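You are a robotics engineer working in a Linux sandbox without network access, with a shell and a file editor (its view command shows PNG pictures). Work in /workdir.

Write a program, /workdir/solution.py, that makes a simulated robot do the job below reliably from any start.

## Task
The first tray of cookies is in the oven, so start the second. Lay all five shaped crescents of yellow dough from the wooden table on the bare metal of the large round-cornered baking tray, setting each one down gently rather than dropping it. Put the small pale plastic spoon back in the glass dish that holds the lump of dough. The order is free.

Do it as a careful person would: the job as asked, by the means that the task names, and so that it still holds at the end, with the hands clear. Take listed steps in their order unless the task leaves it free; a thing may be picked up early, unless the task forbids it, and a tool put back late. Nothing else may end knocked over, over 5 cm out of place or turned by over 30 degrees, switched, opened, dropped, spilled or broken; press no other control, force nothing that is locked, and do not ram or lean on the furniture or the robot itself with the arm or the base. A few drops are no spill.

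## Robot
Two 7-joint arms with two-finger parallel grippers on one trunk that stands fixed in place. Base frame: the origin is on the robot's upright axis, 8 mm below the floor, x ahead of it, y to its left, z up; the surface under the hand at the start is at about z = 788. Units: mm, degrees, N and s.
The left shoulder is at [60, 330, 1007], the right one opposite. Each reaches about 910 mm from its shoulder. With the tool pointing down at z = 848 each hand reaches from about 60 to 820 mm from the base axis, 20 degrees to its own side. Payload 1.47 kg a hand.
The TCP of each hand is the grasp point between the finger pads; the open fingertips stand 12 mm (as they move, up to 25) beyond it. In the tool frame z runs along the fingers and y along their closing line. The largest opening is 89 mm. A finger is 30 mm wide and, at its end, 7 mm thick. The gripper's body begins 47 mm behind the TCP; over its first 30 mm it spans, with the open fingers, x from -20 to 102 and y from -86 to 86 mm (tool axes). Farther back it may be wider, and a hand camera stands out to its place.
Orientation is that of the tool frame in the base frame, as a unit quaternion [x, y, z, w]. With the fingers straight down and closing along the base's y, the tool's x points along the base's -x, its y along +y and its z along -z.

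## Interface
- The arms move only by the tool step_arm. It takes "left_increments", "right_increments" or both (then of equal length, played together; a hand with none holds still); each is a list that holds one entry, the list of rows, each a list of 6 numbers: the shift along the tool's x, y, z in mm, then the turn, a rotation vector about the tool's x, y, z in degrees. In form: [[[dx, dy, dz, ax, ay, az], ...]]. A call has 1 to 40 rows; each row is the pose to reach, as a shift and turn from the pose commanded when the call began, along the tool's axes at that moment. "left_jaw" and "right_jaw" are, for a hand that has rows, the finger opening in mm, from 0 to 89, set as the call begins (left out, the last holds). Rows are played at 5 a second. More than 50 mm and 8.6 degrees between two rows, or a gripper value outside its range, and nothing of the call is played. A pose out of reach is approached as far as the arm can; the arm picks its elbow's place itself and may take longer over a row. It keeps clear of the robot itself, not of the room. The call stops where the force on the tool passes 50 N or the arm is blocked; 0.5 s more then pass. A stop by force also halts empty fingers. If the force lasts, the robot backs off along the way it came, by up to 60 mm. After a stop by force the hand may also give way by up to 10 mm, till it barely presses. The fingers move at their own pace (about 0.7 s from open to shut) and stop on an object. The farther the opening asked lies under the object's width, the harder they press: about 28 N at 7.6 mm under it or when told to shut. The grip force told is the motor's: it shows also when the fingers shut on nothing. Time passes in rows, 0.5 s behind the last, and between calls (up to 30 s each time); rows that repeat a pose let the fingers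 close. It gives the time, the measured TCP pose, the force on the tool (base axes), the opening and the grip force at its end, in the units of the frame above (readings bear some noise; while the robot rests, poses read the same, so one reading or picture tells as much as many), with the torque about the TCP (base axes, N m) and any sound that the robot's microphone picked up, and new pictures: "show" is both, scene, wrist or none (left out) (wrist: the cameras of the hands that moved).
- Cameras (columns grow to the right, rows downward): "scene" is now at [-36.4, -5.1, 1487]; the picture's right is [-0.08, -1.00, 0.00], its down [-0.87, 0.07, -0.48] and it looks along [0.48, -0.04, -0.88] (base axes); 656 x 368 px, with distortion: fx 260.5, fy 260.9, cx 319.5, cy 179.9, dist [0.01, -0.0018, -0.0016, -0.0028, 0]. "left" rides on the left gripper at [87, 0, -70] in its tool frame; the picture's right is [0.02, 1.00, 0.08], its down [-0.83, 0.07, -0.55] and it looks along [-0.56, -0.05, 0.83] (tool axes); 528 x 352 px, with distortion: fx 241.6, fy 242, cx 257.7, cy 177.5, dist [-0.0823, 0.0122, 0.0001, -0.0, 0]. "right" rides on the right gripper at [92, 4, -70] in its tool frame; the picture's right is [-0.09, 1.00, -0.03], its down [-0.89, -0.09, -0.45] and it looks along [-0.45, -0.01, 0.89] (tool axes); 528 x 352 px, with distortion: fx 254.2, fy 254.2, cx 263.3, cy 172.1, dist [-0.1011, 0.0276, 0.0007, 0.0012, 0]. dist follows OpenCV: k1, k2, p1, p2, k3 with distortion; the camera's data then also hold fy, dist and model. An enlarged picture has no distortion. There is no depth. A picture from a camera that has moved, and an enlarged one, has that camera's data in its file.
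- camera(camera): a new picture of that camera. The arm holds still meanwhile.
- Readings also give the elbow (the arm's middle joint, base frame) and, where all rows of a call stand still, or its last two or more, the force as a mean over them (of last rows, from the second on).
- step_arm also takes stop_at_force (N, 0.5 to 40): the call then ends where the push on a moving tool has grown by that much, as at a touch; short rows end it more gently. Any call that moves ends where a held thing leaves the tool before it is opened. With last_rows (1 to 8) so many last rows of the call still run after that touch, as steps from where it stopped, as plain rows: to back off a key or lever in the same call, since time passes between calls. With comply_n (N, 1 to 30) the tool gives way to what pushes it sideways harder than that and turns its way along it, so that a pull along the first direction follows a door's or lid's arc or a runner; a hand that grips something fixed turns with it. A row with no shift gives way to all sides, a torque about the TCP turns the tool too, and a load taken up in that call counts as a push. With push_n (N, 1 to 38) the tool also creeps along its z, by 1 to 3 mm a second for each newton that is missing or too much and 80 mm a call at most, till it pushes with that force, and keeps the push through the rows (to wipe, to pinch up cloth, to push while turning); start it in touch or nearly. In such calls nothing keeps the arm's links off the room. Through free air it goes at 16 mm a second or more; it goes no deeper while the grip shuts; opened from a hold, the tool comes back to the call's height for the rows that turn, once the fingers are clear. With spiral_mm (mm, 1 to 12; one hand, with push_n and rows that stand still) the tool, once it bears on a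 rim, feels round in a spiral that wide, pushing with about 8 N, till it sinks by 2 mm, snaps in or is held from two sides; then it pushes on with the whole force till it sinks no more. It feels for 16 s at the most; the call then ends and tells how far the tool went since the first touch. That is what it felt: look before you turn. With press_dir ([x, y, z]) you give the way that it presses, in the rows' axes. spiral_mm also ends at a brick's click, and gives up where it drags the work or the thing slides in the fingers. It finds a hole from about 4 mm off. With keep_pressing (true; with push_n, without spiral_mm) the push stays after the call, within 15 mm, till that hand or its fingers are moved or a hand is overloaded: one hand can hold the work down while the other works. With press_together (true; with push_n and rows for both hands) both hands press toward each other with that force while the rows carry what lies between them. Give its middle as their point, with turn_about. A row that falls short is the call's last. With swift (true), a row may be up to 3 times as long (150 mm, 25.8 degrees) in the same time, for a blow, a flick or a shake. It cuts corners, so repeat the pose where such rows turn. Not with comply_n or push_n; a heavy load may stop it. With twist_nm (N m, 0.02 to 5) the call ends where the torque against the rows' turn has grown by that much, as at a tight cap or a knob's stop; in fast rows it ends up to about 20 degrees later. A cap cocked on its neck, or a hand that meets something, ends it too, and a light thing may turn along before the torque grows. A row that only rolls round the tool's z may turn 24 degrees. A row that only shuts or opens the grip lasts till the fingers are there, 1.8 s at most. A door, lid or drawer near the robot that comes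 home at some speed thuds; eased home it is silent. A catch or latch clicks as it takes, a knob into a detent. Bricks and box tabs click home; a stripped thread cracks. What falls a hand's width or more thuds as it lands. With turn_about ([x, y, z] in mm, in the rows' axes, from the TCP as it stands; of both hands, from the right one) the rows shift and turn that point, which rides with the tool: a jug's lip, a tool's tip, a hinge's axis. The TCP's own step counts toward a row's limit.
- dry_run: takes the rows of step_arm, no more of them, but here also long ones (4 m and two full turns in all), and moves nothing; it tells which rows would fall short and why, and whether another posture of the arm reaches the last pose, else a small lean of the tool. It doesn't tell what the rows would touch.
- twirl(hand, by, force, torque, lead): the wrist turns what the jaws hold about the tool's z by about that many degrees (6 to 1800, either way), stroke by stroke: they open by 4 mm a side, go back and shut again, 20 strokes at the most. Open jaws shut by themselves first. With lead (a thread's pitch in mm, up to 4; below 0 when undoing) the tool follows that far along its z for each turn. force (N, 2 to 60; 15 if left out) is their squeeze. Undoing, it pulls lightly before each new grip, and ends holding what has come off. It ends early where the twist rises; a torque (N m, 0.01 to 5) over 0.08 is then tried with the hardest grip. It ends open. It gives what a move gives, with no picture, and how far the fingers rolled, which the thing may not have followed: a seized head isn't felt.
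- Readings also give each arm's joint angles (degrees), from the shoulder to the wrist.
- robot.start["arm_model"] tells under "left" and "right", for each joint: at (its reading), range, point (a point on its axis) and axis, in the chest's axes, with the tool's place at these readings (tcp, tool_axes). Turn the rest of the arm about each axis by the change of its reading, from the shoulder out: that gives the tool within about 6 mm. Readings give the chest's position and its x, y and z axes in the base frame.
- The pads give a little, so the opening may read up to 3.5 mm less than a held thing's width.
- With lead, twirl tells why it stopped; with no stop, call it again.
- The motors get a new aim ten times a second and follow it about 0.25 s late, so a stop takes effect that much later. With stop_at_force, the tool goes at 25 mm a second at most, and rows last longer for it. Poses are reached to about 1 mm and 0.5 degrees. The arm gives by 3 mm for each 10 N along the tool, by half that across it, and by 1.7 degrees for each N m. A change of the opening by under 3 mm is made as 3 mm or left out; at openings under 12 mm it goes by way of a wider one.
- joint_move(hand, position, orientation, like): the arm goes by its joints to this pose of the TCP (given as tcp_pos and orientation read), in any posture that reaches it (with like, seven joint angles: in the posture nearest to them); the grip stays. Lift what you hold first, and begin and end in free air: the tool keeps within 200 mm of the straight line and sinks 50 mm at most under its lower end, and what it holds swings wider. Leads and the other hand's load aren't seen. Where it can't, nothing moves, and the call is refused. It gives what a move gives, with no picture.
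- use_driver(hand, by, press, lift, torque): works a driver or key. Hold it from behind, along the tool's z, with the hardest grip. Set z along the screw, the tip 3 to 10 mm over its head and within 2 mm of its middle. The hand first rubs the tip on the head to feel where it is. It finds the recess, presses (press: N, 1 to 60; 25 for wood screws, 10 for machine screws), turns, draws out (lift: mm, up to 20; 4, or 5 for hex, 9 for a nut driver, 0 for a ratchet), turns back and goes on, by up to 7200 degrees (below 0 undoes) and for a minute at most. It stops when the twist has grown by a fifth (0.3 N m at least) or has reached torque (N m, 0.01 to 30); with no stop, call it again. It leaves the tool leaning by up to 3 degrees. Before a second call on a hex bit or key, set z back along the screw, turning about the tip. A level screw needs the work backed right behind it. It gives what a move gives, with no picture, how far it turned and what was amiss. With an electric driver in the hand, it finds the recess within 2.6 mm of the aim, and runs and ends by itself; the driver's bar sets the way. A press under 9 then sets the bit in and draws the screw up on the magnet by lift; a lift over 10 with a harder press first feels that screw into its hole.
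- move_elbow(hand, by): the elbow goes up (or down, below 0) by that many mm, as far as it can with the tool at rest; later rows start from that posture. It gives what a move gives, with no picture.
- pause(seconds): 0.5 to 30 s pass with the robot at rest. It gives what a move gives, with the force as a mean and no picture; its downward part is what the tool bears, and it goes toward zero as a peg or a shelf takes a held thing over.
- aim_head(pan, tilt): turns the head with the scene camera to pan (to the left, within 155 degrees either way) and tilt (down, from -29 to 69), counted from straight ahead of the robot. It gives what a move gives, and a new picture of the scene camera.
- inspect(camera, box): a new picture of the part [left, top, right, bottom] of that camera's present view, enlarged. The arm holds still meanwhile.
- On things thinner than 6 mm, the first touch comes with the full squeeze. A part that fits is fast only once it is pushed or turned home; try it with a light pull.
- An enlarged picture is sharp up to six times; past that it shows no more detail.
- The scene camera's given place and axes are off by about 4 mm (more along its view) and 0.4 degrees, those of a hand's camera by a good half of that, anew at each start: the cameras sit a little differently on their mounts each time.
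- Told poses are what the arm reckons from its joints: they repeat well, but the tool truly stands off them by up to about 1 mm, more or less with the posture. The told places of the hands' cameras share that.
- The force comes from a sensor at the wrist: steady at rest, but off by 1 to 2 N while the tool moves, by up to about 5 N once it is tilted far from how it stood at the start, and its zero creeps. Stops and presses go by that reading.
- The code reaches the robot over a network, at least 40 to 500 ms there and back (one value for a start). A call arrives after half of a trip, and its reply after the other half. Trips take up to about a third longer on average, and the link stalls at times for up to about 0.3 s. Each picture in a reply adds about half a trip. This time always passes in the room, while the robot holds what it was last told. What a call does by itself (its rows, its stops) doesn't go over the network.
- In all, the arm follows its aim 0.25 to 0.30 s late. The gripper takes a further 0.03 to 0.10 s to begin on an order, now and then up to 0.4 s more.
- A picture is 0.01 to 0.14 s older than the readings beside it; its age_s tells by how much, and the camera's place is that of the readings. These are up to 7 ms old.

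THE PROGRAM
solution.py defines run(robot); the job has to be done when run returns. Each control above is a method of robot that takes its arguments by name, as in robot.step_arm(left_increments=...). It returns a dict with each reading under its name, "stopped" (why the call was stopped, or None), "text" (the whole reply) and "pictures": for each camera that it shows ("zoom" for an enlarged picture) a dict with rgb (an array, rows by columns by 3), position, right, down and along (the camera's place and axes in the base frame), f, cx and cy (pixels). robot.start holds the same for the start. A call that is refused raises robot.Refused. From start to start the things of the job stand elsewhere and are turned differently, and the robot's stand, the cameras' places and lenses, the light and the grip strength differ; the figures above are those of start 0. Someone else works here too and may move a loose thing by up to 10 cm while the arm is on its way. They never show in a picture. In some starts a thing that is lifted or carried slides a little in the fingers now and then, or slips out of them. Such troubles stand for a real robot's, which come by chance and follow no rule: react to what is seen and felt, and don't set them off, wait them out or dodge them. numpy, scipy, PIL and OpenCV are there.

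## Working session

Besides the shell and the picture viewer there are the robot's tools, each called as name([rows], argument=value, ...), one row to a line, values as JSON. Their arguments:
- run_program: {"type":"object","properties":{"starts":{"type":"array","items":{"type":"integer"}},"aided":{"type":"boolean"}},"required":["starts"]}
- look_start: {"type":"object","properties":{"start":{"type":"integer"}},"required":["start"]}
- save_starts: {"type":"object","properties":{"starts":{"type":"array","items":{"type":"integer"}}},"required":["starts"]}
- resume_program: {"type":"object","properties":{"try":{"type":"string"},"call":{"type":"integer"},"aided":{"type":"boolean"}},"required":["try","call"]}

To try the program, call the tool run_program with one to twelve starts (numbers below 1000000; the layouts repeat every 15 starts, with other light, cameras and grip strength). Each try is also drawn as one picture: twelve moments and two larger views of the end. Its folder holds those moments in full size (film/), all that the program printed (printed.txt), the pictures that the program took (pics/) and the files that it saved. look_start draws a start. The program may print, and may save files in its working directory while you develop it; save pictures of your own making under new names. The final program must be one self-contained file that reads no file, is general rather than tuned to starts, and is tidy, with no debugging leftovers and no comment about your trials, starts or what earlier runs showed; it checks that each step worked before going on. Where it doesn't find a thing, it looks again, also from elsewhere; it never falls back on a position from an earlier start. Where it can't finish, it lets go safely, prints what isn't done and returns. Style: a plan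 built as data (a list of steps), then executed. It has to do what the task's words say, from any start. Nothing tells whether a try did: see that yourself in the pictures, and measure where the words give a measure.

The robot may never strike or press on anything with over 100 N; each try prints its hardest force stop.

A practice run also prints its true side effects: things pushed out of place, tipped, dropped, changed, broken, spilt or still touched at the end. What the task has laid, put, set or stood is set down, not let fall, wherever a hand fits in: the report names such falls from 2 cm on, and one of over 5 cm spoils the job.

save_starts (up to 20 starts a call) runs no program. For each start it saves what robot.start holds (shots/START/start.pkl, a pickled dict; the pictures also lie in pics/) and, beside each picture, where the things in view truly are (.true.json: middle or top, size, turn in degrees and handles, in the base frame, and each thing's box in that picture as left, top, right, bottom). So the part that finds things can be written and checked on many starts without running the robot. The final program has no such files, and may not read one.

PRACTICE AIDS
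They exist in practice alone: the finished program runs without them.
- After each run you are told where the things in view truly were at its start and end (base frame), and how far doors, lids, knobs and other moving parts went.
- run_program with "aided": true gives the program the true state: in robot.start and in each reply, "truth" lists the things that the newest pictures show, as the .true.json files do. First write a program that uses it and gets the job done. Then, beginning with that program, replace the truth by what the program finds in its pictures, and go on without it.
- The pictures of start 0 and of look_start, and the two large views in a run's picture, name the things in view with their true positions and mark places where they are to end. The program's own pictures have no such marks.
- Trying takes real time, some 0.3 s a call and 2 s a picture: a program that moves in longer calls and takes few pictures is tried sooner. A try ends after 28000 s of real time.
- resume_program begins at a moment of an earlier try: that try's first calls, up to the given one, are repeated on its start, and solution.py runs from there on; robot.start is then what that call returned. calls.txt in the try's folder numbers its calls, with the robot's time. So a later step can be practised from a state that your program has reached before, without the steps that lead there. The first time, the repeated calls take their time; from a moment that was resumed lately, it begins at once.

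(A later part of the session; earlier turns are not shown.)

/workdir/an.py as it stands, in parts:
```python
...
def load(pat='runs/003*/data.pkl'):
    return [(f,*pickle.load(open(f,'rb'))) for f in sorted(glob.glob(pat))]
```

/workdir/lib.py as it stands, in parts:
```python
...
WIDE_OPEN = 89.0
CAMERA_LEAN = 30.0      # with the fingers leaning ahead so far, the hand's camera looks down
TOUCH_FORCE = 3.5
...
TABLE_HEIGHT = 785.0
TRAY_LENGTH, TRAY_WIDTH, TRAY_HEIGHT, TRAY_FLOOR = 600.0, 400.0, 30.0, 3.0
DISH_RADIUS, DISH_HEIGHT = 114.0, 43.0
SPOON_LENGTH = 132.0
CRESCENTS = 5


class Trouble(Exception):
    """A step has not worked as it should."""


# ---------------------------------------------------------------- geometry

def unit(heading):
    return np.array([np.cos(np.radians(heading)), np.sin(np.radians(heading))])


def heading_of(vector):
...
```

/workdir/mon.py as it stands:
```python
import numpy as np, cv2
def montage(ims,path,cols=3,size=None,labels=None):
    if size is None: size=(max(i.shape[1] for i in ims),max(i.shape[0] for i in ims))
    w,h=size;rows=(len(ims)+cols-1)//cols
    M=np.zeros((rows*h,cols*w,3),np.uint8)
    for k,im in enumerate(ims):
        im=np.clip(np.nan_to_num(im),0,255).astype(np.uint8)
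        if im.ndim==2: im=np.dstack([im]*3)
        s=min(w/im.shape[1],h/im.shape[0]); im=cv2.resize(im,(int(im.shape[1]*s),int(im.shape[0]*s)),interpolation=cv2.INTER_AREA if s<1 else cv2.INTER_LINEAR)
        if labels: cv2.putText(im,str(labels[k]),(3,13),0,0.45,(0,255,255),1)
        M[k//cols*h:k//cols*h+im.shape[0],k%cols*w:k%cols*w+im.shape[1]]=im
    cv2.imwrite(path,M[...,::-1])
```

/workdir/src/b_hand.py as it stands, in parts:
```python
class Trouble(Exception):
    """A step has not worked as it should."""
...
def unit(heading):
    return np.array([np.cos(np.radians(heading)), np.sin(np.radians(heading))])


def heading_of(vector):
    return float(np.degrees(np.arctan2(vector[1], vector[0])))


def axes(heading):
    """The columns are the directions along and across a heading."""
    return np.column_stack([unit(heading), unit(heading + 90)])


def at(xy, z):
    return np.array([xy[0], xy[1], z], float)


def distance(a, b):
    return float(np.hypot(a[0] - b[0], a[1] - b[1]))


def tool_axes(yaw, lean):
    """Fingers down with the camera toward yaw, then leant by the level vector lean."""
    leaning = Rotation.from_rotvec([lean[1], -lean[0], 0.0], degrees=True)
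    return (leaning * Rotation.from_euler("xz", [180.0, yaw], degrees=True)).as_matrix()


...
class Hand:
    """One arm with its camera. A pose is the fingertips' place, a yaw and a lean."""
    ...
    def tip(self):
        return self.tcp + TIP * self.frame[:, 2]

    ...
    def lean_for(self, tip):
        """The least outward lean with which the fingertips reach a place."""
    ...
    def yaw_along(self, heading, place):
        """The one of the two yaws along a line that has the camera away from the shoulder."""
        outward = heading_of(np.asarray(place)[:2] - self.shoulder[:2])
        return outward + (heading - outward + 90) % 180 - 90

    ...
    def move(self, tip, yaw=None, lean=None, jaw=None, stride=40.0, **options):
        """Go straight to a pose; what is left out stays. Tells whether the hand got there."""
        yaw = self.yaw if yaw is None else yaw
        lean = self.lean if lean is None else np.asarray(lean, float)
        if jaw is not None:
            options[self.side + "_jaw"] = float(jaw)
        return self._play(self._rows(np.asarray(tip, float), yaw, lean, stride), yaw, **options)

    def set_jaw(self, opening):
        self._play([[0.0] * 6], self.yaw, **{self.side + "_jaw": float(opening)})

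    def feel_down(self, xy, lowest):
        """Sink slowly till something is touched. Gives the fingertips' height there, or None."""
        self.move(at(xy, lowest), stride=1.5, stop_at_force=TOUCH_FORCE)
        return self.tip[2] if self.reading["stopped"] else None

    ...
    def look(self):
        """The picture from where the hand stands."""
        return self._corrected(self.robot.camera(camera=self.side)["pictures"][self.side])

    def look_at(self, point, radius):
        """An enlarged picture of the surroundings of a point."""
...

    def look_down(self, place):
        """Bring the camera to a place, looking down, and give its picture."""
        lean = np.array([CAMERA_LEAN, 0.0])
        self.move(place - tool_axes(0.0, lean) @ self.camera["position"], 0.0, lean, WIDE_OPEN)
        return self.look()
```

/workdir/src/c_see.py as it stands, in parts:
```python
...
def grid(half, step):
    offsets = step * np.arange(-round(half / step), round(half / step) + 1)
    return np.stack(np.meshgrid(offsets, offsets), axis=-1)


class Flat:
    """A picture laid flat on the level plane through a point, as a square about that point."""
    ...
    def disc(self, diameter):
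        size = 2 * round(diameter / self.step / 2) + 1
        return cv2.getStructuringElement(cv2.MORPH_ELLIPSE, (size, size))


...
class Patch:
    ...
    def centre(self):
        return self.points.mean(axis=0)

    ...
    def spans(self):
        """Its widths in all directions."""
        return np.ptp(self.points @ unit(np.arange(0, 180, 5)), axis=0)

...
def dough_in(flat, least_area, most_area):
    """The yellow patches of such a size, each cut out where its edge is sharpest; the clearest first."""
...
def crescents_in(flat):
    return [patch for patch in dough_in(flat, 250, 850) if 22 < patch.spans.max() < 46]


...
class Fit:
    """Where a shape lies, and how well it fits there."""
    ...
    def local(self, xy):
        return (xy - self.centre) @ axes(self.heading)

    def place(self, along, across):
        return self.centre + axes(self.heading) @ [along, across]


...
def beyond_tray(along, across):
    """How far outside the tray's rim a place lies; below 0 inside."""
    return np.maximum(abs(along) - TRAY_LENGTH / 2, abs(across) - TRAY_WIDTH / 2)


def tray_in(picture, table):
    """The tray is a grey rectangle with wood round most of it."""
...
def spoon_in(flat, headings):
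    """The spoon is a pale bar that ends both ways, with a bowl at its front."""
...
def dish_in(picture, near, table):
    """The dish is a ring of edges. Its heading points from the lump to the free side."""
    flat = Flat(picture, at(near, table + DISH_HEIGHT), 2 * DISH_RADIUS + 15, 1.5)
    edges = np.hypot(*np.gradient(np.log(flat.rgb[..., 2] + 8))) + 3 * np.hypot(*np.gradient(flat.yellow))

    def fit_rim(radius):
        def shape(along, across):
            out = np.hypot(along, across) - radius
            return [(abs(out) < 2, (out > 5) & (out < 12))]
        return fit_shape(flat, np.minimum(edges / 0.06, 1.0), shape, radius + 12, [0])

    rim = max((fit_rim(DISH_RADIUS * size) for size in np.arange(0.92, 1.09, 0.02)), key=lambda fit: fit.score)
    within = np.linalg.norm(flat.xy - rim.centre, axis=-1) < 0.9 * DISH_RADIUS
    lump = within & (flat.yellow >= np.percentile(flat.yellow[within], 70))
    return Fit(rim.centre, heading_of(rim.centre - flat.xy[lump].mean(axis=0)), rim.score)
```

```bash
cd /workdir && python - <<'E'
s=open('src/c_see.py').read()
i=s.index('    lump = within &')
s=s[:i]+'''    level = np.percentile(flat.yellow[within], [45, 88]).mean()
    lump = cv2.morphologyEx((within & (flat.yellow > level)).astype(np.uint8), cv2.MORPH_OPEN, flat.disc(18))
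    reach = ((flat.xy[lump > 0] - rim.centre) @ unit(np.arange(360))).max(axis=0, initial=-DISH_RADIUS)
    return Fit(rim.centre, float(reach.argmin()), rim.score if lump.any() else 0.0)
'''
open('src/c_see.py','w').write(s)
s=open('src/a_head.py').read()
s=s.replace('''CRESCENTS = 5
''','''CRESCENTS = 5

# Where the hands' cameras look from, in turn: x, y and the height over the table.
LEFT_VIEWS = [(560, 270, 450), (380, 320, 420), (720, 250, 400), (420, 130, 450), (560, 430, 400)]
RIGHT_VIEWS = [(560, -450, 480), (340, -480, 430), (700, -450, 430), (380, -260, 450), (450, -680, 430)]

# The handling.
SLOTS = [(along, across) for across in (60, -10) for along in (95, 30, -35, -100, -165)]
GRIPS = [(18, 15), (10, 12), (0, 0)]    # turn from the horns' line and shift toward the longer horn
HOVER = 55.0
SQUEEZE = 4.0
TRIES = 6
''')
open('src/a_head.py','w').write(s)
E
cat > src/d_job.py <<'E'


# ---------------------------------------------------------------- the job

@dataclass
class Grip:
    """The middle between the fingers, the heading of their pads and the dough's width between them."""
    centre: np.ndarray
    heading: float
    width: float

    @classmethod
    def on(cls, crescent, turn, shift):
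        heading = crescent.heading + turn
        along, across = ((crescent.points - crescent.centre) @ axes(heading)).T
        between = across[abs(along - shift) < 15]
        middle = (between.min() + between.max()) / 2
        return cls(crescent.centre + axes(heading) @ [shift, middle], heading, float(np.ptp(between)))

    @property
    def footprint(self):
        """Places that the open fingers take up."""
        return self.centre + (grid(1, 0.25).reshape(-1, 2) * [15, self.width / 2 + 14]) @ axes(self.heading).T


class Job:
    """What is known of the table, and the actions from which the plan is made."""

    def __init__(self, robot):
        self.robot = robot
        self.left, self.right = Hand(robot, "left"), Hand(robot, "right")
        self.table = TABLE_HEIGHT
        self.tray = self.dish = self.spoon = None
        self.crescent = self.grip_kind = None
        self.laid = []
        self.misses = 0

    def view(self, hand, x, y, height):
        return hand.look_down(at([x, y], self.table + height))

    def go(self, hand, xy, height, yaw=None, lean=None, **options):
        if not hand.move(at(xy, self.table + height), yaw, lean, **options):
            raise Trouble(f"the {hand.side} hand didn't get to {np.round(xy)}")

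    def hover(self, hand, xy, yaw, jaw=None):
        self.go(hand, xy, HOVER, yaw, hand.lean_for(at(xy, self.table + HOVER)), jaw=jaw)

    def touch(self, hand, xy, lowest, highest):
        """Feel for a surface expected between two heights over the table, and stay just off it."""
        self.go(hand, xy, highest, stride=8, stop_at_force=TOUCH_FORCE)
        z = hand.feel_down(xy, self.table + lowest)
        if z is None:
            raise Trouble(f"the {hand.side} hand felt nothing under it")
        hand.move(at(xy, z + 0.8))
        return z

    def withdraw(self):
        """Take both hands up and out of the head's view."""
        for hand, (x, y, height) in ((self.right, RIGHT_VIEWS[0]), (self.left, LEFT_VIEWS[0])):
            if hand.tip[2] < self.table + 170:
                above = at(hand.tip, self.table + 180)
                hand.move(above, lean=hand.lean_for(above))
            hand.aim_down(at([x, y], self.table + height))

    # The tray.

    def find_tray(self):
        def pictures():
            if self.tray:
                yield self.view(self.left, *self.tray.place(-60, 40), 450)
            yield self.robot.aim_head(pan=-8, tilt=55)["pictures"]["scene"]
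            for view in LEFT_VIEWS:
                yield self.view(self.left, *view)

        for picture in pictures():
            tray = tray_in(picture, self.table)
            if tray.score > 0.12:
                self.tray = tray
                return picture
        raise Trouble("the tray wasn't found")

    def feel_table_height(self):
        spot = self.tray.place(-60, 60)
        self.go(self.left, spot, 80, 0.0, self.left.lean_for(at(spot, self.table + 80)), jaw=25)
        self.table = self.touch(self.left, spot, -40, 30) - TRAY_FLOOR
        self.go(self.left, spot, HOVER)

    def count_laid(self):
        """How many crescents lie on the tray's floor."""
        picture = self.find_tray()
        flat = Flat(picture, at(self.tray.centre, self.table + TRAY_FLOOR + 6), 360, 1.5)
        self.laid = [patch for patch in crescents_in(flat)
                     if beyond_tray(*self.tray.local(patch.centre)) < -25 and patch.contrast > 0.2]
        return len(self.laid)

    # The crescents.

    def crescent_near(self, xy, within):
        """The crescent that an enlarged picture shows about a place, or None."""
        point = at(xy, self.table + 6)
        flat = Flat(self.left.look_at(point, within + 28), point, within + 28, 0.4)
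        return next((patch for patch in crescents_in(flat)
                     if distance(patch.centre, xy) < within and patch.contrast > 0.045), None)

    def crescent_still_at(self, xy):
        crescent = self.crescent_near(xy, 20)
        if crescent is None:
            raise Trouble("the crescent is no longer where it was seen")
        return crescent

    def room_for(self, grip, others):
        """The gap between the open fingers and the tray's rim or other crescents."""
        gaps = [abs(beyond_tray(*self.tray.local(grip.footprint).T) + 10).min() - 10]
        gaps += [np.linalg.norm(grip.footprint[:, None] - other.points, axis=-1).min() for other in others]
        return min(gaps)

    def choose_crescent(self):
        """Find a crescent that isn't laid yet, and a grip on it that leaves the fingers room."""
        for view in LEFT_VIEWS:
            flat = Flat(self.view(self.left, *view), at(view, self.table + 6), 400, 1.5)
            seen = [patch for patch in crescents_in(flat) if patch.contrast > 0.04]
            choices = []
            for patch in seen:
                if any(distance(patch.centre, laid.centre) < 25 for laid in self.laid):
                    continue
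                crescent = self.crescent_near(patch.centre, 15)
                if crescent is None:
                    continue
                for rank, kind in enumerate(GRIPS):
                    room = self.room_for(Grip.on(crescent, *kind), [other for other in seen if other is not patch])
                    choices.append((min(room - 6, 0) - 2 * rank, crescent, kind))
                if max(choice[0] for choice in choices) == 0:
                    break
            if choices:
                _, self.crescent, self.grip_kind = max(choices, key=lambda choice: choice[0])
                return
        raise Trouble("no crescent was found on the table")

    def true_up_camera(self):
        """Seen from opposite yaws, a crescent seems to shift by twice the camera's error."""
        hand, xy = self.left, self.crescent.centre
        hand.camera_error = np.zeros(3)
        seen = []
        for yaw in (-90, 90):
            self.hover(hand, xy, yaw, jaw=55)
            seen.append(self.crescent_still_at(xy).centre)
        if distance(*seen) > 12:
            raise Trouble("the crescent moved between two looks")
        hand.camera_error = at((seen[1] - seen[0]) / 2, 0) @ hand.frame

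    def holds_dough(self):
        point = self.left.tip + self.left.frame @ self.pinched
        flat = Flat(self.left.look_at(point, 30), point, 3, 0.5)
        return np.median(flat.yellow) > self.crescent.level

    def take_crescent(self):
        hand = self.left
        grip = Grip.on(self.crescent, *self.grip_kind)
        xy = self.crescent.centre
        self.hover(hand, xy, hand.yaw_along(grip.heading, xy), jaw=55)
        self.crescent = self.crescent_still_at(xy)
        grip = Grip.on(self.crescent, *self.grip_kind)
        yaw = hand.yaw + (grip.heading - hand.yaw + 90) % 180 - 90
        self.hover(hand, grip.centre, yaw, jaw=grip.width + 8)
        self.touch(hand, grip.centre, -5, 16)
        hand.set_jaw(grip.width - SQUEEZE)
        self.pinched = at((4 - self.grip_kind[1]) * unit(grip.heading), 7) @ hand.frame
        self.go(hand, grip.centre, 42, stride=8)
        if not self.holds_dough():
            raise Trouble("the crescent didn't come up with the fingers")

    def lay_crescent(self):
        hand = self.left
        slots = [self.tray.place(*slot) for slot in SLOTS]
        free = [xy for xy in slots if all(distance(xy, laid.centre) > 52 for laid in self.laid)]
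        slot = min(free, key=lambda xy: np.linalg.norm(hand.lean_for(at(xy, self.table + HOVER))))
        swing = heading_of(slot - hand.shoulder[:2]) - heading_of(hand.tip - hand.shoulder)
        xy = slot + axes(swing) @ (hand.tip[:2] - self.crescent.centre)
        self.go(hand, xy, 42, hand.yaw + swing, axes(swing) @ hand.lean, stride=25)
        if not self.holds_dough():
            raise Trouble("the crescent slipped out on the way")
        self.touch(hand, xy, -3, 12)
        self.release(slot, xy)

    def release(self, slot, xy):
        hand = self.left
        hand.set_jaw(hand.opening + 14)
        self.go(hand, xy, HOVER, stride=4)

    # The spoon.

    def find_dish(self):
        for view in RIGHT_VIEWS:
            picture = self.view(self.right, *view)
            lumps = dough_in(Flat(picture, at(view, self.table + 30), 400, 2.0), 8000, 18000)
            dishes = [dish_in(picture, lump.centre, self.table) for lump in lumps if lump.contrast > 0.1]
            dish = max(dishes, key=lambda fit: fit.score, default=None)
            if dish and dish.score > 0.33:
                self.dish = dish
                return
        raise Trouble("the glass dish wasn't found")

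    def find_spoon(self):
        for view in RIGHT_VIEWS:
            flat = Flat(self.view(self.right, *view), at(view, self.table + 4), 400, 2.5)
            self.spoon = spoon_in(flat, np.arange(0, 360, 6))
            if self.spoon.score > 0.6:
                return
        raise Trouble("the spoon wasn't found")

    def holds_spoon(self):
        return 7 < self.right.opening < 20

    def take_spoon(self):
        hand, xy = self.right, self.spoon.centre
        self.hover(hand, xy, hand.yaw_along(self.spoon.heading, xy), jaw=WIDE_OPEN)
        spoon = spoon_in(Flat(hand.look(), at(xy, self.table + 4), 110, 1.0), self.spoon.heading + np.arange(-10, 11, 2))
        if spoon.score < 0.5:
            raise Trouble("the spoon is no longer where it was seen")
        self.hover(hand, spoon.centre, hand.yaw + spoon.heading - self.spoon.heading, jaw=30)
        self.touch(hand, spoon.centre, -6, 14)
        hand.set_jaw(4)
        self.go(hand, spoon.centre, HOVER, stride=12)
        if not self.holds_spoon():
            raise Trouble("the spoon didn't come up with the fingers")

    def lay_spoon(self):
        hand = self.right
        xy = self.dish.place(48, 0)
        self.go(hand, xy, HOVER, hand.yaw_along(self.dish.heading + 90, xy), hand.lean_for(at(xy, self.table + HOVER)), stride=25)
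        hand.look()
        if not self.holds_spoon():
            raise Trouble("the spoon slipped out on the way")
        self.touch(hand, xy, 0, 40)
        hand.set_jaw(20)
        self.go(hand, xy, HOVER + 20, stride=10)
E
python - <<'E'
s=open('/workdir/src/b_hand.py').read()
i=s.index('    def look_down')
s=s[:i]+'''    def aim_down(self, place):
        """Bring the camera to a place, looking down."""
        lean = np.array([CAMERA_LEAN, 0.0])
        self.move(place - tool_axes(0.0, lean) @ self.camera["position"], 0.0, lean, WIDE_OPEN)
'''
open('/workdir/src/b_hand.py','w').write(s)
s=open('/workdir/src/d_job.py').read()
s=s.replace('''        return hand.look_down(at([x, y], self.table + height))''','''        hand.aim_down(at([x, y], self.table + height))
        return hand.look()''')
open('/workdir/src/d_job.py','w').write(s)
E
cat > dbg.py <<'E'

# ---- debug harness
import builtins,pickle,sys,traceback
def print(*a):
    with open('log.txt','a') as f: builtins.print(*a,file=f)
class Spy:
    def __init__(s,r): s.r=r;s.start=r.start;s.Refused=r.Refused;s.D=[];s.job=None;s.truth=[];s.tag=None
    def __getattr__(s,n):
        def f(**k):
            o=getattr(s.r,n)(**k)
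            for c,p in (o.get('pictures') or {}).items():
                st=[x.name for x in traceback.extract_stack()][:-1];s.truth=o.get('truth',[])
                h=getattr(s.job,k.get('camera','left'),s.job.left)
                s.D.append(dict(stack=st[-5:],cam=k.get('camera',c),zoom=c=='zoom',p=dict(p),truth=s.truth,z0=s.job.table,tip=h.tip,frame=h.frame,w=h.opening,clock=o.get('clock'),tag=s.tag))
            return o
        return f
E
cat > ex7.py <<'E'
def run(robot):
    robot=Spy(robot);J=robot.job=Job(robot);L=J.left
    z0=[t for t in robot.start['truth'] if 'tray' in t['name']][0]['foot_top_z'][0]
    def near():
        C=[t for t in robot.truth if 'cres' in t['name']]
        return min(C,key=lambda t:distance(t['centre'],L.tip)) if C else {'centre':[0,0,0],'top_z':0}
    def release(slot,xy):
        a=near();w=L.opening;mode=(k+int(z0))%2
        out=L.frame[:2,0]*np.sign(L.frame[:2,0]@(xy-slot))
        L.set_jaw(w+14)
        if mode==1:
            xy=xy+out*(38-J.grip_kind[1]);L.move(at(xy,L.tip[2]+1),stride=4)
        L.move(at(xy,J.table+HOVER),stride=4)
        L.move(at(slot,J.table+HOVER),jaw=55)
        c=J.crescent_near(slot,25);e=near()
        print('REL',mode,J.grip_kind,'g %.1f'%Grip.on(J.crescent,*J.grip_kind).width,'w',w,'lean',round(np.linalg.norm(L.lean)),'held z',a['centre'][2]-z0,'d',(np.subtract(e['centre'],a['centre'])[:2]@axes(heading_of(out))).round(),'h',e['top_z']-z0-3,c and (int(c.area),round(c.spans.min()),round(c.spans.max())))
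    J.release=release
    try:
        J.withdraw();J.find_tray();J.feel_table_height();print('table',round(J.table-z0,1))
        J.choose_crescent()
        try: J.true_up_camera();print('cal',L.camera_error.round(1))
        except Trouble as e: print(e)
        for k in range(8):
            if J.count_laid()>=5: break
            try: J.choose_crescent();J.take_crescent();J.lay_crescent()
            except Trouble as e:
                print('TROUBLE',e,J.grip_kind,'g %.1f'%Grip.on(J.crescent,*J.grip_kind).width,L.opening,near()['centre'],L.tip.round());L.set_jaw(40)
        J.withdraw()
        for k in range(3):
            try: J.find_dish();J.find_spoon();J.take_spoon();J.lay_spoon();break
            except Trouble as e: print('TROUBLE',e,J.right.opening);J.withdraw()
        J.withdraw();J.find_dish();robot.tag='end';J.right.look_at(at(J.dish.centre,z0+30),130)
    except Exception: print(traceback.format_exc()[-600:])
    pickle.dump(robot.D,open('data.pkl','wb'))
E
cat src/[a-d]_*.py > lib.py; cat lib.py dbg.py ex7.py > solution.py; python -c "import solution"
```

```text
(no output)
```

run_program(starts=[15,21,23], aided=true)

```text
start 15: the program ran to its end; ended at 255 s after 187 calls; force stops 0; side effects: none; picture: runs/011_start15/film.png
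truly, at the start (base frame, mm): dough crescent middle [520.0, 373.0, 794.0]; round-cornered baking tray middle [607.0, 5.0, 803.0], turned -84.0 degrees; dough crescent middle [541.0, 276.0, 794.0]; dough crescent middle [751.0, 257.0, 794.0]; dough crescent middle [602.0, 291.0, 794.0]; dough crescent middle [359.0, 350.0, 794.0]; plastic spoon middle [332.0, -398.0, 790.0], turned -85.0 degrees; glass dish middle [535.0, -389.0, 810.0], turned -72.0 degrees; dough bit middle [506.0, -369.0, 798.0]; dough bit middle [539.0, -362.0, 797.0]
truly, at the end (base frame, mm): dough crescent middle [583.0, 65.0, 797.0]; round-cornered baking tray middle [607.0, 5.0, 803.0], turned -84.0 degrees; dough crescent middle [703.0, 75.0, 798.0]; dough crescent middle [751.0, 257.0, 794.0]; dough crescent middle [649.0, 73.0, 797.0]; dough crescent middle [359.0, 350.0, 794.0]; plastic spoon middle [515.0, -361.0, 803.0], turned 43.0 degrees; glass dish middle [535.0, -389.0, 810.0], turned -72.0 degrees; dough lump middle [548.0, -410.0, 808.0]; mixer speed slider middle [721.0, -648.0, 942.0], slid to 0.0 (shut 0.0, open 24.0); dough bit middle [506.0, -369.0, 798.0]; dough bit middle [539.0, -362.0, 797.0]; hand mixer middle [692.0, -652.0, 863.0], turned -83.0 degrees
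truly, parts that move: mixer speed slider slides from 0 (shut) to 24 (open) mm: 0 at the start, 0 to 0 on the way, 0 at the end

start 21: the program ran to its end; ended at 275 s after 161 calls; force stops 0; side effects: none; picture: runs/011_start21/film.png
truly, at the start (base frame, mm): dough crescent middle [278.0, 282.0, 788.0]; round-cornered baking tray middle [567.0, -32.0, 797.0], turned -95.0 degrees; dough crescent middle [414.0, 237.0, 788.0]; dough crescent middle [763.0, 222.0, 788.0]; dough crescent middle [808.0, 346.0, 788.0]; dough crescent middle [347.0, 229.0, 788.0]; plastic spoon middle [413.0, -561.0, 784.0], turned 29.0 degrees; glass dish middle [658.0, -446.0, 804.0], turned -14.0 degrees; dough bit middle [638.0, -429.0, 791.0]; dough bit middle [626.0, -461.0, 792.0]; dough lump middle [683.0, -447.0, 802.0]
truly, at the end (base frame, mm): dough crescent middle [539.0, 25.0, 791.0]; round-cornered baking tray middle [567.0, -32.0, 797.0], turned -95.0 degrees; dough crescent middle [639.0, 22.0, 791.0]; dough crescent middle [414.0, 48.0, 791.0]; dough crescent middle [490.0, 28.0, 791.0]; dough crescent middle [601.0, -65.0, 795.0]; plastic spoon middle [632.0, -455.0, 796.0], turned -82.0 degrees; glass dish middle [658.0, -446.0, 804.0], turned -14.0 degrees; mixer speed slider middle [634.0, -689.0, 936.0], slid to 0.0 (shut 0.0, open 24.0); dough bit middle [626.0, -461.0, 792.0]; dough bit middle [638.0, -429.0, 791.0]; dough lump middle [683.0, -447.0, 802.0]; hand mixer middle [605.0, -691.0, 857.0], turned -88.0 degrees
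truly, parts that move: mixer speed slider slides from 0 (shut) to 24 (open) mm: 0 at the start, 0 to 0 on the way, 0 at the end

start 23: the program ran to its end; ended at 327 s after 180 calls; force stops 0; side effects: none; picture: runs/011_start23/film.png
truly, at the start (base frame, mm): dough crescent middle [467.0, 244.0, 778.0]; round-cornered baking tray middle [637.0, -124.0, 788.0], turned -90.0 degrees; dough crescent middle [585.0, 166.0, 778.0]; dough crescent middle [791.0, 165.0, 778.0]; dough crescent middle [787.0, 216.0, 778.0]; dough crescent middle [445.0, 183.0, 778.0]; plastic spoon middle [400.0, -514.0, 775.0], turned 50.0 degrees; glass dish middle [649.0, -492.0, 794.0], turned 16.0 degrees
truly, at the end (base frame, mm): dough crescent middle [535.0, -135.0, 781.0]; round-cornered baking tray middle [637.0, -124.0, 788.0], turned -90.0 degrees; dough crescent middle [602.0, -38.0, 784.0]; dough crescent middle [549.0, -66.0, 781.0]; dough crescent middle [494.0, -67.0, 781.0]; dough crescent middle [599.0, -54.0, 782.0]; plastic spoon middle [628.0, -510.0, 786.0], turned -52.0 degrees; glass dish middle [649.0, -492.0, 794.0], turned 16.0 degrees; dough bit middle [622.0, -486.0, 782.0]; dough lump middle [671.0, -479.0, 792.0]; dough bit middle [628.0, -520.0, 783.0]; mixer speed slider middle [678.0, -785.0, 927.0], slid to 0.0 (shut 0.0, open 24.0)
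truly, parts that move: mixer speed slider slides from 0 (shut) to 24 (open) mm: 0 at the start, 0 to 0 on the way, 0 at the end
```

```bash
cd /workdir; R=$(ls runs | tail -1 | cut -c1-3); tail -n 30 runs/$R*/log.txt
```

```text
==> runs/011_start15/log.txt <==
table 0.0
cal [ 0.5 -1.6 -0. ]
TROUBLE the left hand didn't get to [718.  71.] (18, 15) g 17.7 13.7 [751.0, 257.0, 794.0] [712.  79. 828.]
TROUBLE the crescent didn't come up with the fingers (18, 15) g 24.4 20.4 [511.0, 375.0, 794.0] [522. 359. 830.]
REL 0 (18, 15) g 17.7 w 13.9 lean 0 held z 46.0 d [-1.  3.] h 13.0 (533, 22, 35)
REL 1 (18, 15) g 17.1 w 12.8 lean 0 held z 47.0 d [-0. -1.] h 14.0 (496, 20, 35)
TROUBLE no crescent was found on the table (18, 15) g 17.1 88.8 [359.0, 350.0, 794.0] [ 533.  428. 1062.]
TROUBLE no crescent was found on the table (18, 15) g 17.1 88.8 [359.0, 350.0, 794.0] [ 533.  428. 1062.]
TROUBLE no crescent was found on the table (18, 15) g 17.1 88.8 [359.0, 350.0, 794.0] [ 533.  428. 1063.]
TROUBLE no crescent was found on the table (18, 15) g 17.1 88.8 [359.0, 350.0, 794.0] [ 533.  428. 1063.]

==> runs/011_start21/log.txt <==
table -0.4
cal [0.8 1.  0. ]
REL 0 (18, 15) g 19.2 w 13.0 lean 0 held z 46.0 d [-2.  5.] h 14.0 (581, 22, 37)
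REL 1 (18, 15) g 18.1 w 13.7 lean 0 held z 44.0 d [3. 5.] h 14.0 (567, 22, 36)
REL 0 (18, 15) g 18.8 w 14.8 lean 8 held z 42.0 d [ -4. -12.] h 13.0 (584, 23, 36)
REL 1 (18, 15) g 19.0 w 14.8 lean 0 held z 46.0 d [ 1. -1.] h 13.0 (525, 22, 34)
REL 0 (0, 0) g 23.1 w 18.7 lean 0 held z 47.0 d [ -2. -18.] h 19.0 (543, 21, 41)

==> runs/011_start23/log.txt <==
table 0.6
cal [-3.1 -1.2 -0. ]
TROUBLE the left hand didn't get to [624. -76.] (18, 15) g 18.1 13.6 [584.0, 165.0, 821.0] [619. -29. 816.]
REL 0 (18, 15) g 18.1 w 13.6 lean 9 held z 44.0 d [-0. -4.] h 13.0 (575, 24, 35)
REL 1 (18, 15) g 18.2 w 13.9 lean 0 held z 46.0 d [-0.  2.] h 13.0 (567, 22, 36)
REL 0 (18, 15) g 18.3 w 13.9 lean 8 held z 44.0 d [-0.  1.] h 13.0 (512, 21, 35)
TROUBLE the left hand didn't get to [ 637. -128.] (18, 15) g 18.9 14.9 [602.0, -38.0, 784.0] [592. -49. 815.]
TROUBLE the left hand can't reach [922. 129. 829.] (18, 15) g 29.9 88.7 [602.0, -38.0, 784.0] [ 690.  251. 1049.]
TROUBLE the left hand can't reach [922. 128. 829.] (18, 15) g 29.3 88.7 [602.0, -38.0, 784.0] [ 690.  251. 1049.]
TROUBLE the left hand can't reach [923. 128. 829.] (18, 15) g 25.9 88.7 [602.0, -38.0, 784.0] [ 690.  251. 1049.]
```

```bash
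cd /workdir; ls runs/011_start23 | head; grep -n -i -E "stop|left the|short" runs/011_start{15,23}/calls.txt | cut -c1-260 | head -8; sed -n 20,26p runs/011_start23/calls.txt | cut -c1-250
cat > dd.py <<'E'
from lib import *
import pickle,glob,os,sys
from mon import montage
def last(): return sorted(os.listdir('runs'))[-1][:3]
def data(pat): return [(f.split('/')[1],pickle.load(open(f,'rb'))) for f in sorted(glob.glob(f'runs/{pat}/data.pkl'))]
def things(d,n): return np.array([t['centre'] for t in d['truth'] if n in t['name']]).reshape(-1,3)
E
python - <<'E'
from dd import *
ims=[];lab=[]
for f,D in data('011_start15'):
    k=0
    for i,d in enumerate(D):
        if d['zoom'] and 'choose_crescent' in d['stack'] and k<16 or d['zoom'] and 'take_crescent' in d['stack']:
            k+=1;im=d['p']['rgb'].astype(np.float32)[:,88:-88];im=cv2.GaussianBlur(im,(0,0),1.5)
            ims+=[im,((im[...,1]-im[...,2])/(im[...,1]+8)-.3)*400];lab+=[f"{i} {d['stack'][-4][:8]} {d['stack'][-3][:8]}"]*2
montage(ims,'v/m0.png',10,(170,170),lab)
E
```

```text
calls.txt
data.pkl
film
film.png
log.txt
pics
printed.txt
solution.py
20 51.7 s inspect
21 54.5 s step_arm
22 54.8 s inspect
23 56.6 s step_arm
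24 59.0 s step_arm
25 62.6 s step_arm
26 63.7 s step_arm
```

View /workdir/v/m0.png

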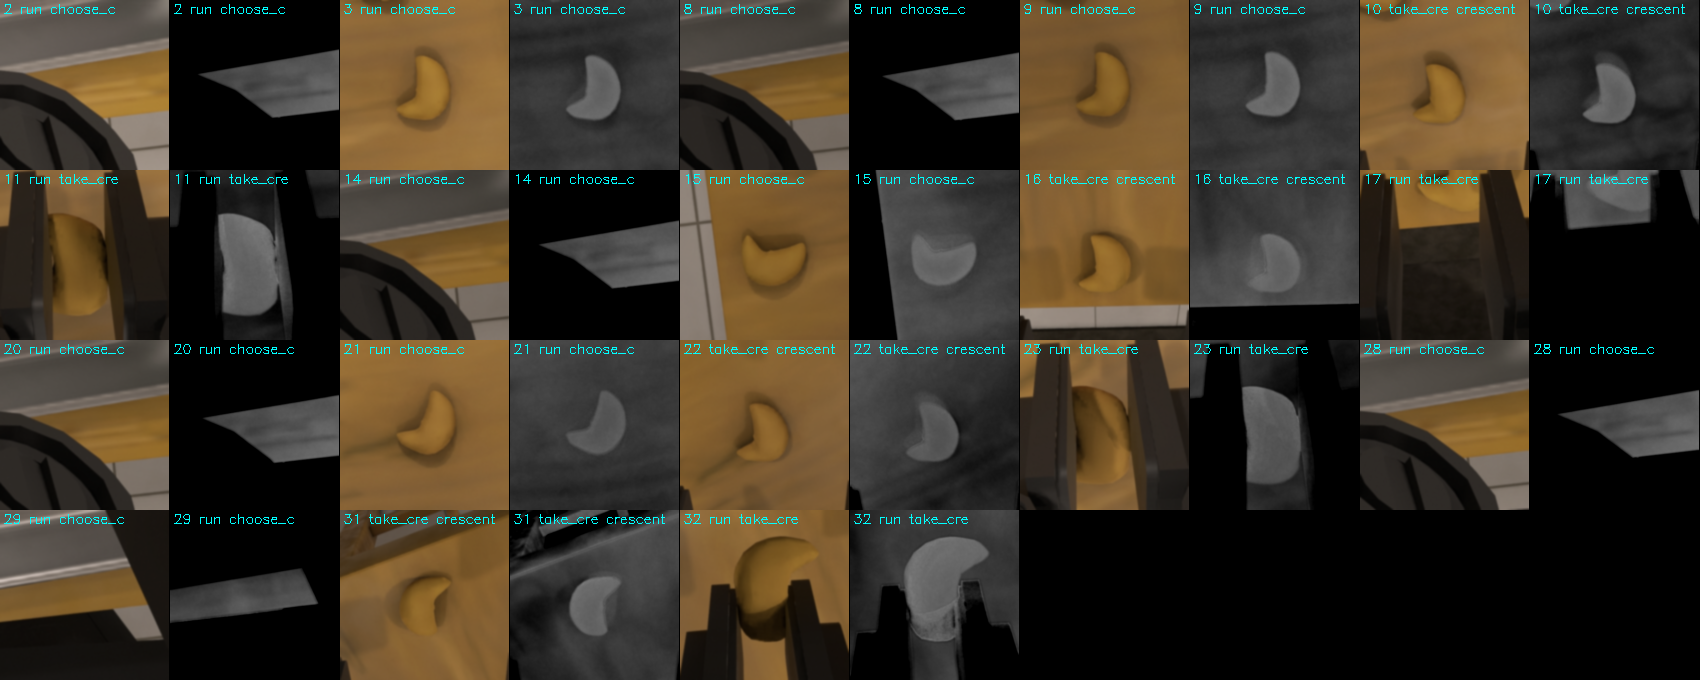

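```bash
cd /workdir; python - <<'E'
from dd import *
ims=[];lab=[]
for f,D in data('011_start15')+data('011_start23'):
    idx=[i for i,d in enumerate(D) if not d['zoom'] and 'choose_crescent' in d['stack']]
    for i in (idx[-5:-2] if '15' in f else idx[:1]):
        d=D[i];F=Flat(d['p'],at([560,250],d['z0']+6),300,1.5);r=crescents_in(F)
        print(f,i,[(k.centre.round().tolist(),round(float(k.contrast),2)) for k in r])
        L=np.log(F.rgb+8)[100:330]
        ims+=[F.rgb[100:330],(F.yellow[100:330]-.3)*600,(L[...,1]-L[...,0]+.5)*800]
montage(ims,'v/m0.png',3,(560,320))
E
```

```text
011_start15 60 [([704.0, 78.0], 0.4), ([585.0, 69.0], 0.38), ([651.0, 78.0], 0.36)]
011_start15 62 [([585.0, 67.0], 0.42), ([651.0, 77.0], 0.37)]
011_start15 64 [([704.0, 78.0], 0.43), ([652.0, 78.0], 0.37)]
011_start23 1 [([313.0, -40.0], 0.28), ([585.0, 167.0], 0.12), ([785.0, 218.0], 0.1), ([464.0, 244.0], 0.09), ([790.0, 166.0], 0.08), ([441.0, 182.0], 0.04)]
```

View /workdir/v/m0.png

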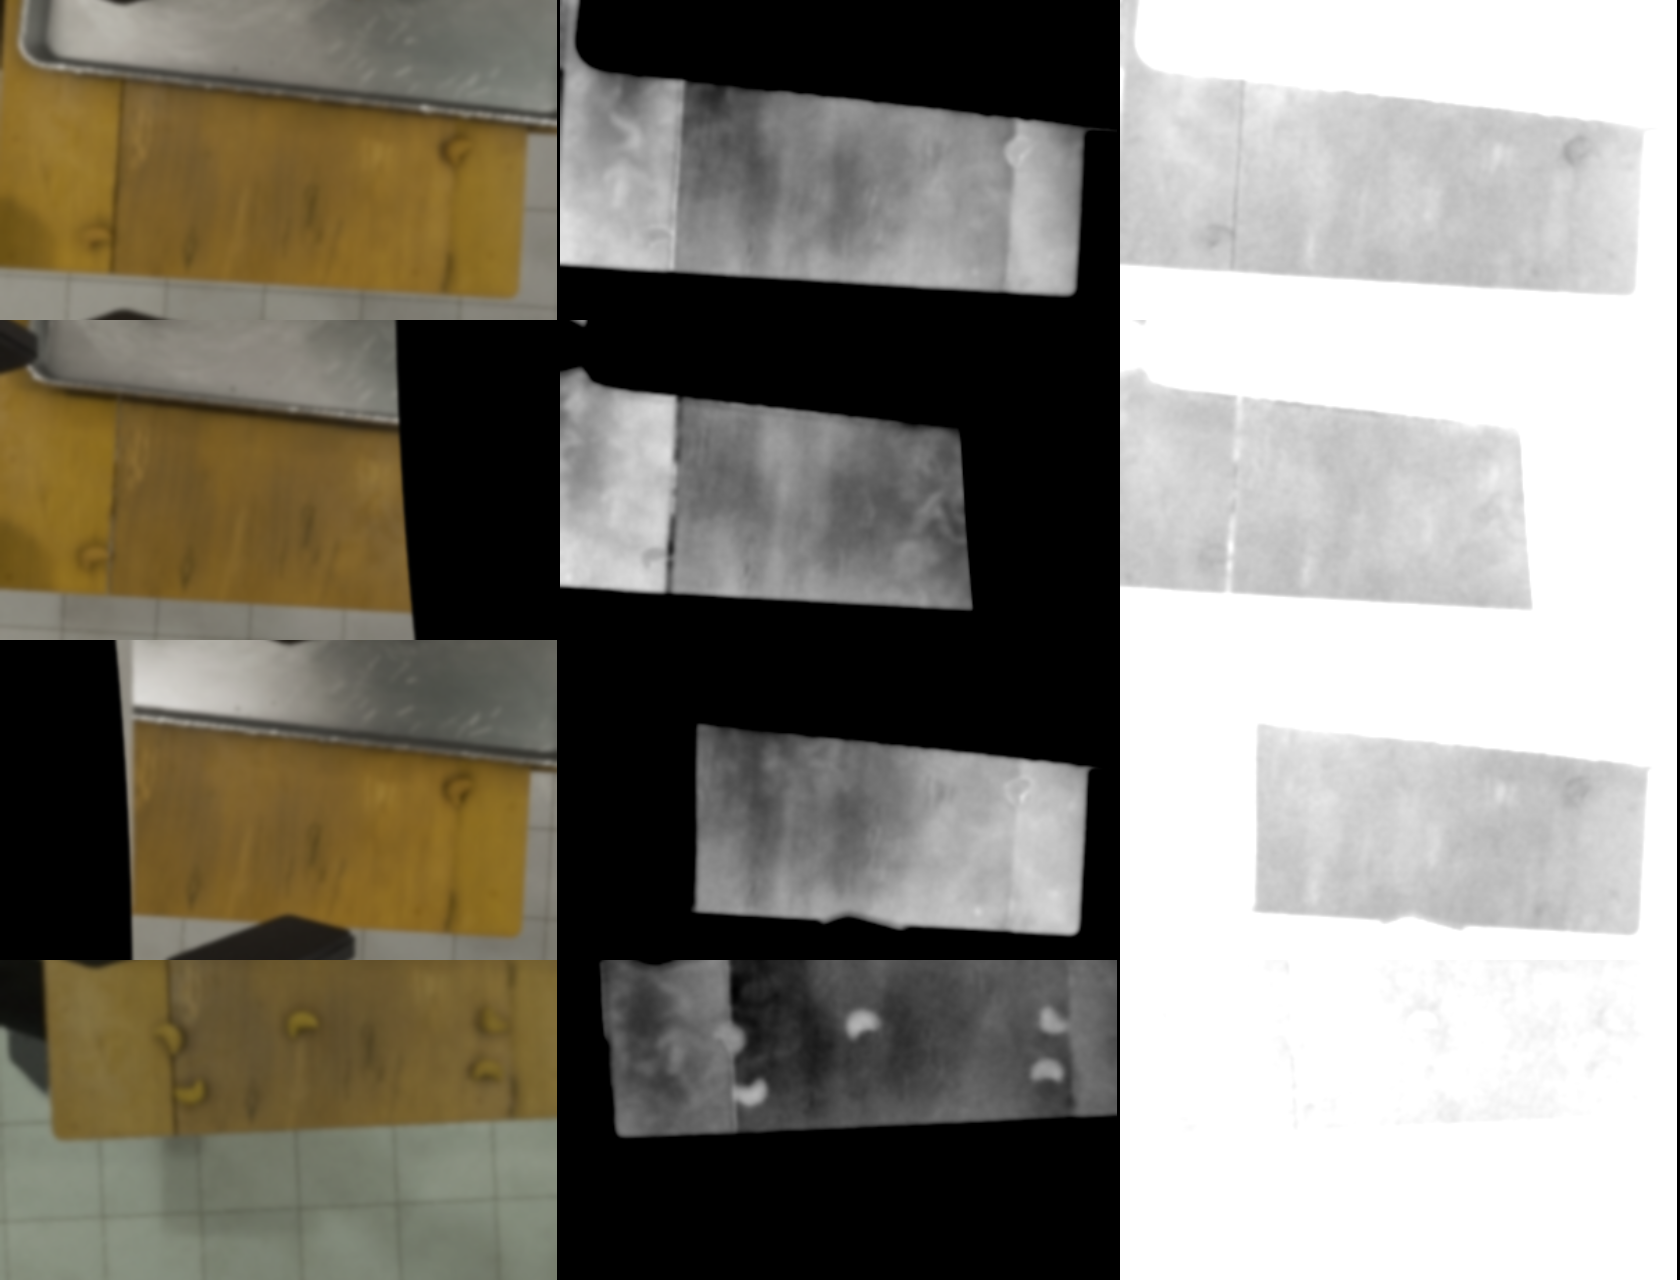

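```bash
cd /workdir; python - <<'E'
from dd import *
import json
out=[];ims=[];lab=[]
for i in range(60):
    s=pickle.load(open(f'shots/{i}/start.pkl','rb'));p=s['pictures']['left']
    cs=[]
    for t in json.load(open(f'shots/{i}/pics/000_left.true.json'))['things']:
        if 'cres' in t['name']:
            F=Flat(p,np.array(t['centre']),30,.5);r=np.linalg.norm(F.xy-t['centre'][:2],axis=-1)
            if np.median(F.yellow[r<6])>.3: cs.append((np.median(F.yellow[r<6])-np.percentile(F.yellow[(r>20)&(r<28)],70),F.rgb))
    g=p['rgb'][...,1].astype(np.float32);n=np.median(abs(g-cv2.blur(g,(3,3))))
    cs.sort(key=lambda c:c[0])
    if cs: ims.append(cs[0][1]);lab.append('%d %.2f n%.1f'%(i,cs[0][0],n))
montage(ims,'v/m0.png',12,(130,130),lab)
E
```

```text
(no output)
```

View /workdir/v/m0.png

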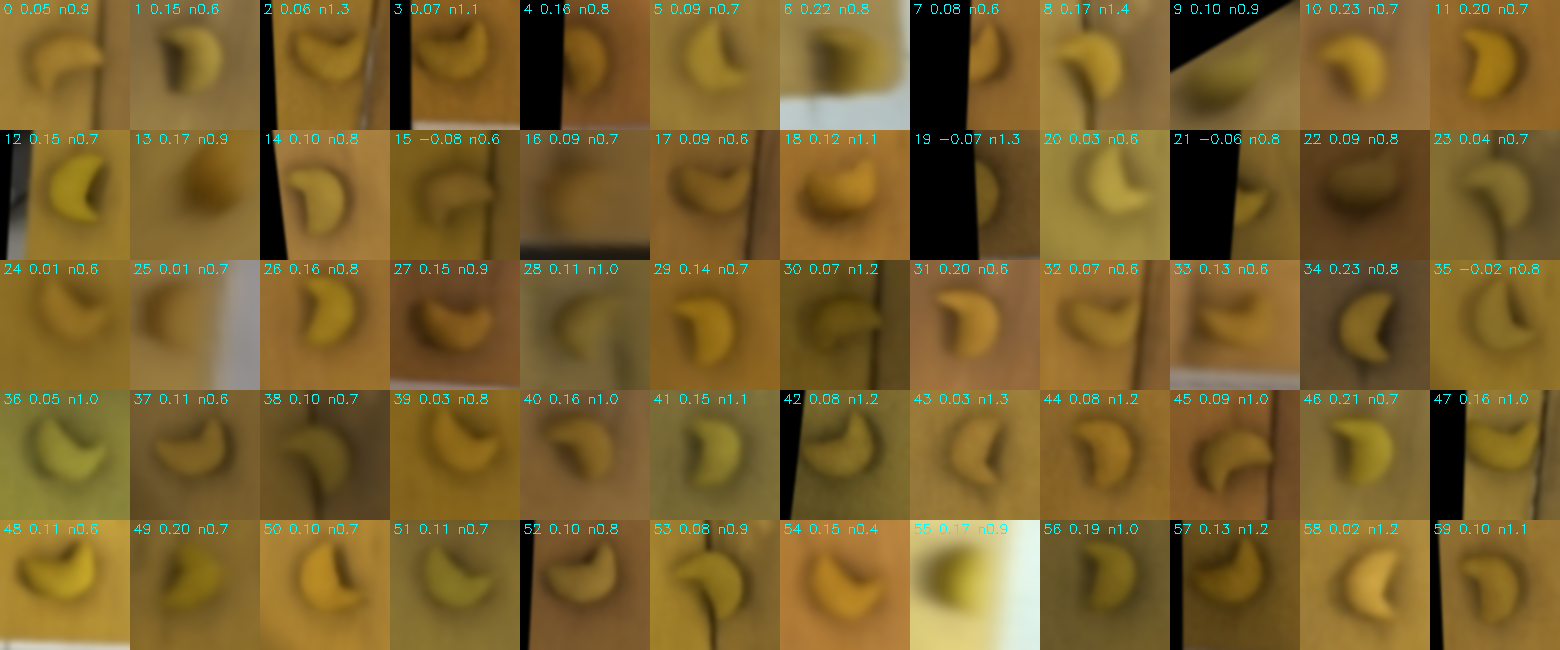

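```bash
cd /workdir; python - <<'E'
s=open('dbg.py').read()
s=s.replace("""            for c,p in""","""            if o.get('stopped') and 'feel_down' not in [x.name for x in traceback.extract_stack()]: print('STOP',o['stopped'][:150])
            for c,p in""")
open('dbg.py','w').write(s)
E
cat > ex8.py <<'E'
def run(robot):
    robot=Spy(robot);J=robot.job=Job(robot);L=J.left
    J.table=z0=[t for t in robot.start['truth'] if 'tray' in t['name']][0]['foot_top_z'][0]
    try:
        robot.tag='tray';J.withdraw();J.find_tray();J.find_tray()
        robot.tag='right'
        for v in RIGHT_VIEWS[1::-1]: J.view(J.right,*v)
        robot.tag='whole';J.view(L,*J.tray.place(-40,310),450)
        C=[t['centre'] for t in robot.truth if 'cres' in t['name']]
        for a in (-250,-40,170):
            xy=J.tray.place(a,310);L.aim_down(at(xy,z0+420));robot.tag=('tile',xy);L.look_at(at(xy,z0),135)
        for c in C:
            L.aim_down(at(c,z0+340));robot.tag=('top',c);L.look_at(at(c,z0+6),48)
        for c in C:
            for y in (-55,35):
                J.hover(L,np.array(c[:2]),y,55);robot.tag=('hover',c);L.look_at(at(c,z0+6),48)
        robot.tag=None
        J.choose_crescent();J.take_crescent();J.lay_crescent()
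    except Exception: print(traceback.format_exc()[-100:],L.reading['text'][:300])
    pickle.dump(robot.D,open('data.pkl','wb'))
E
cat lib.py dbg.py ex8.py > solution.py
```

```text
(no output)
```

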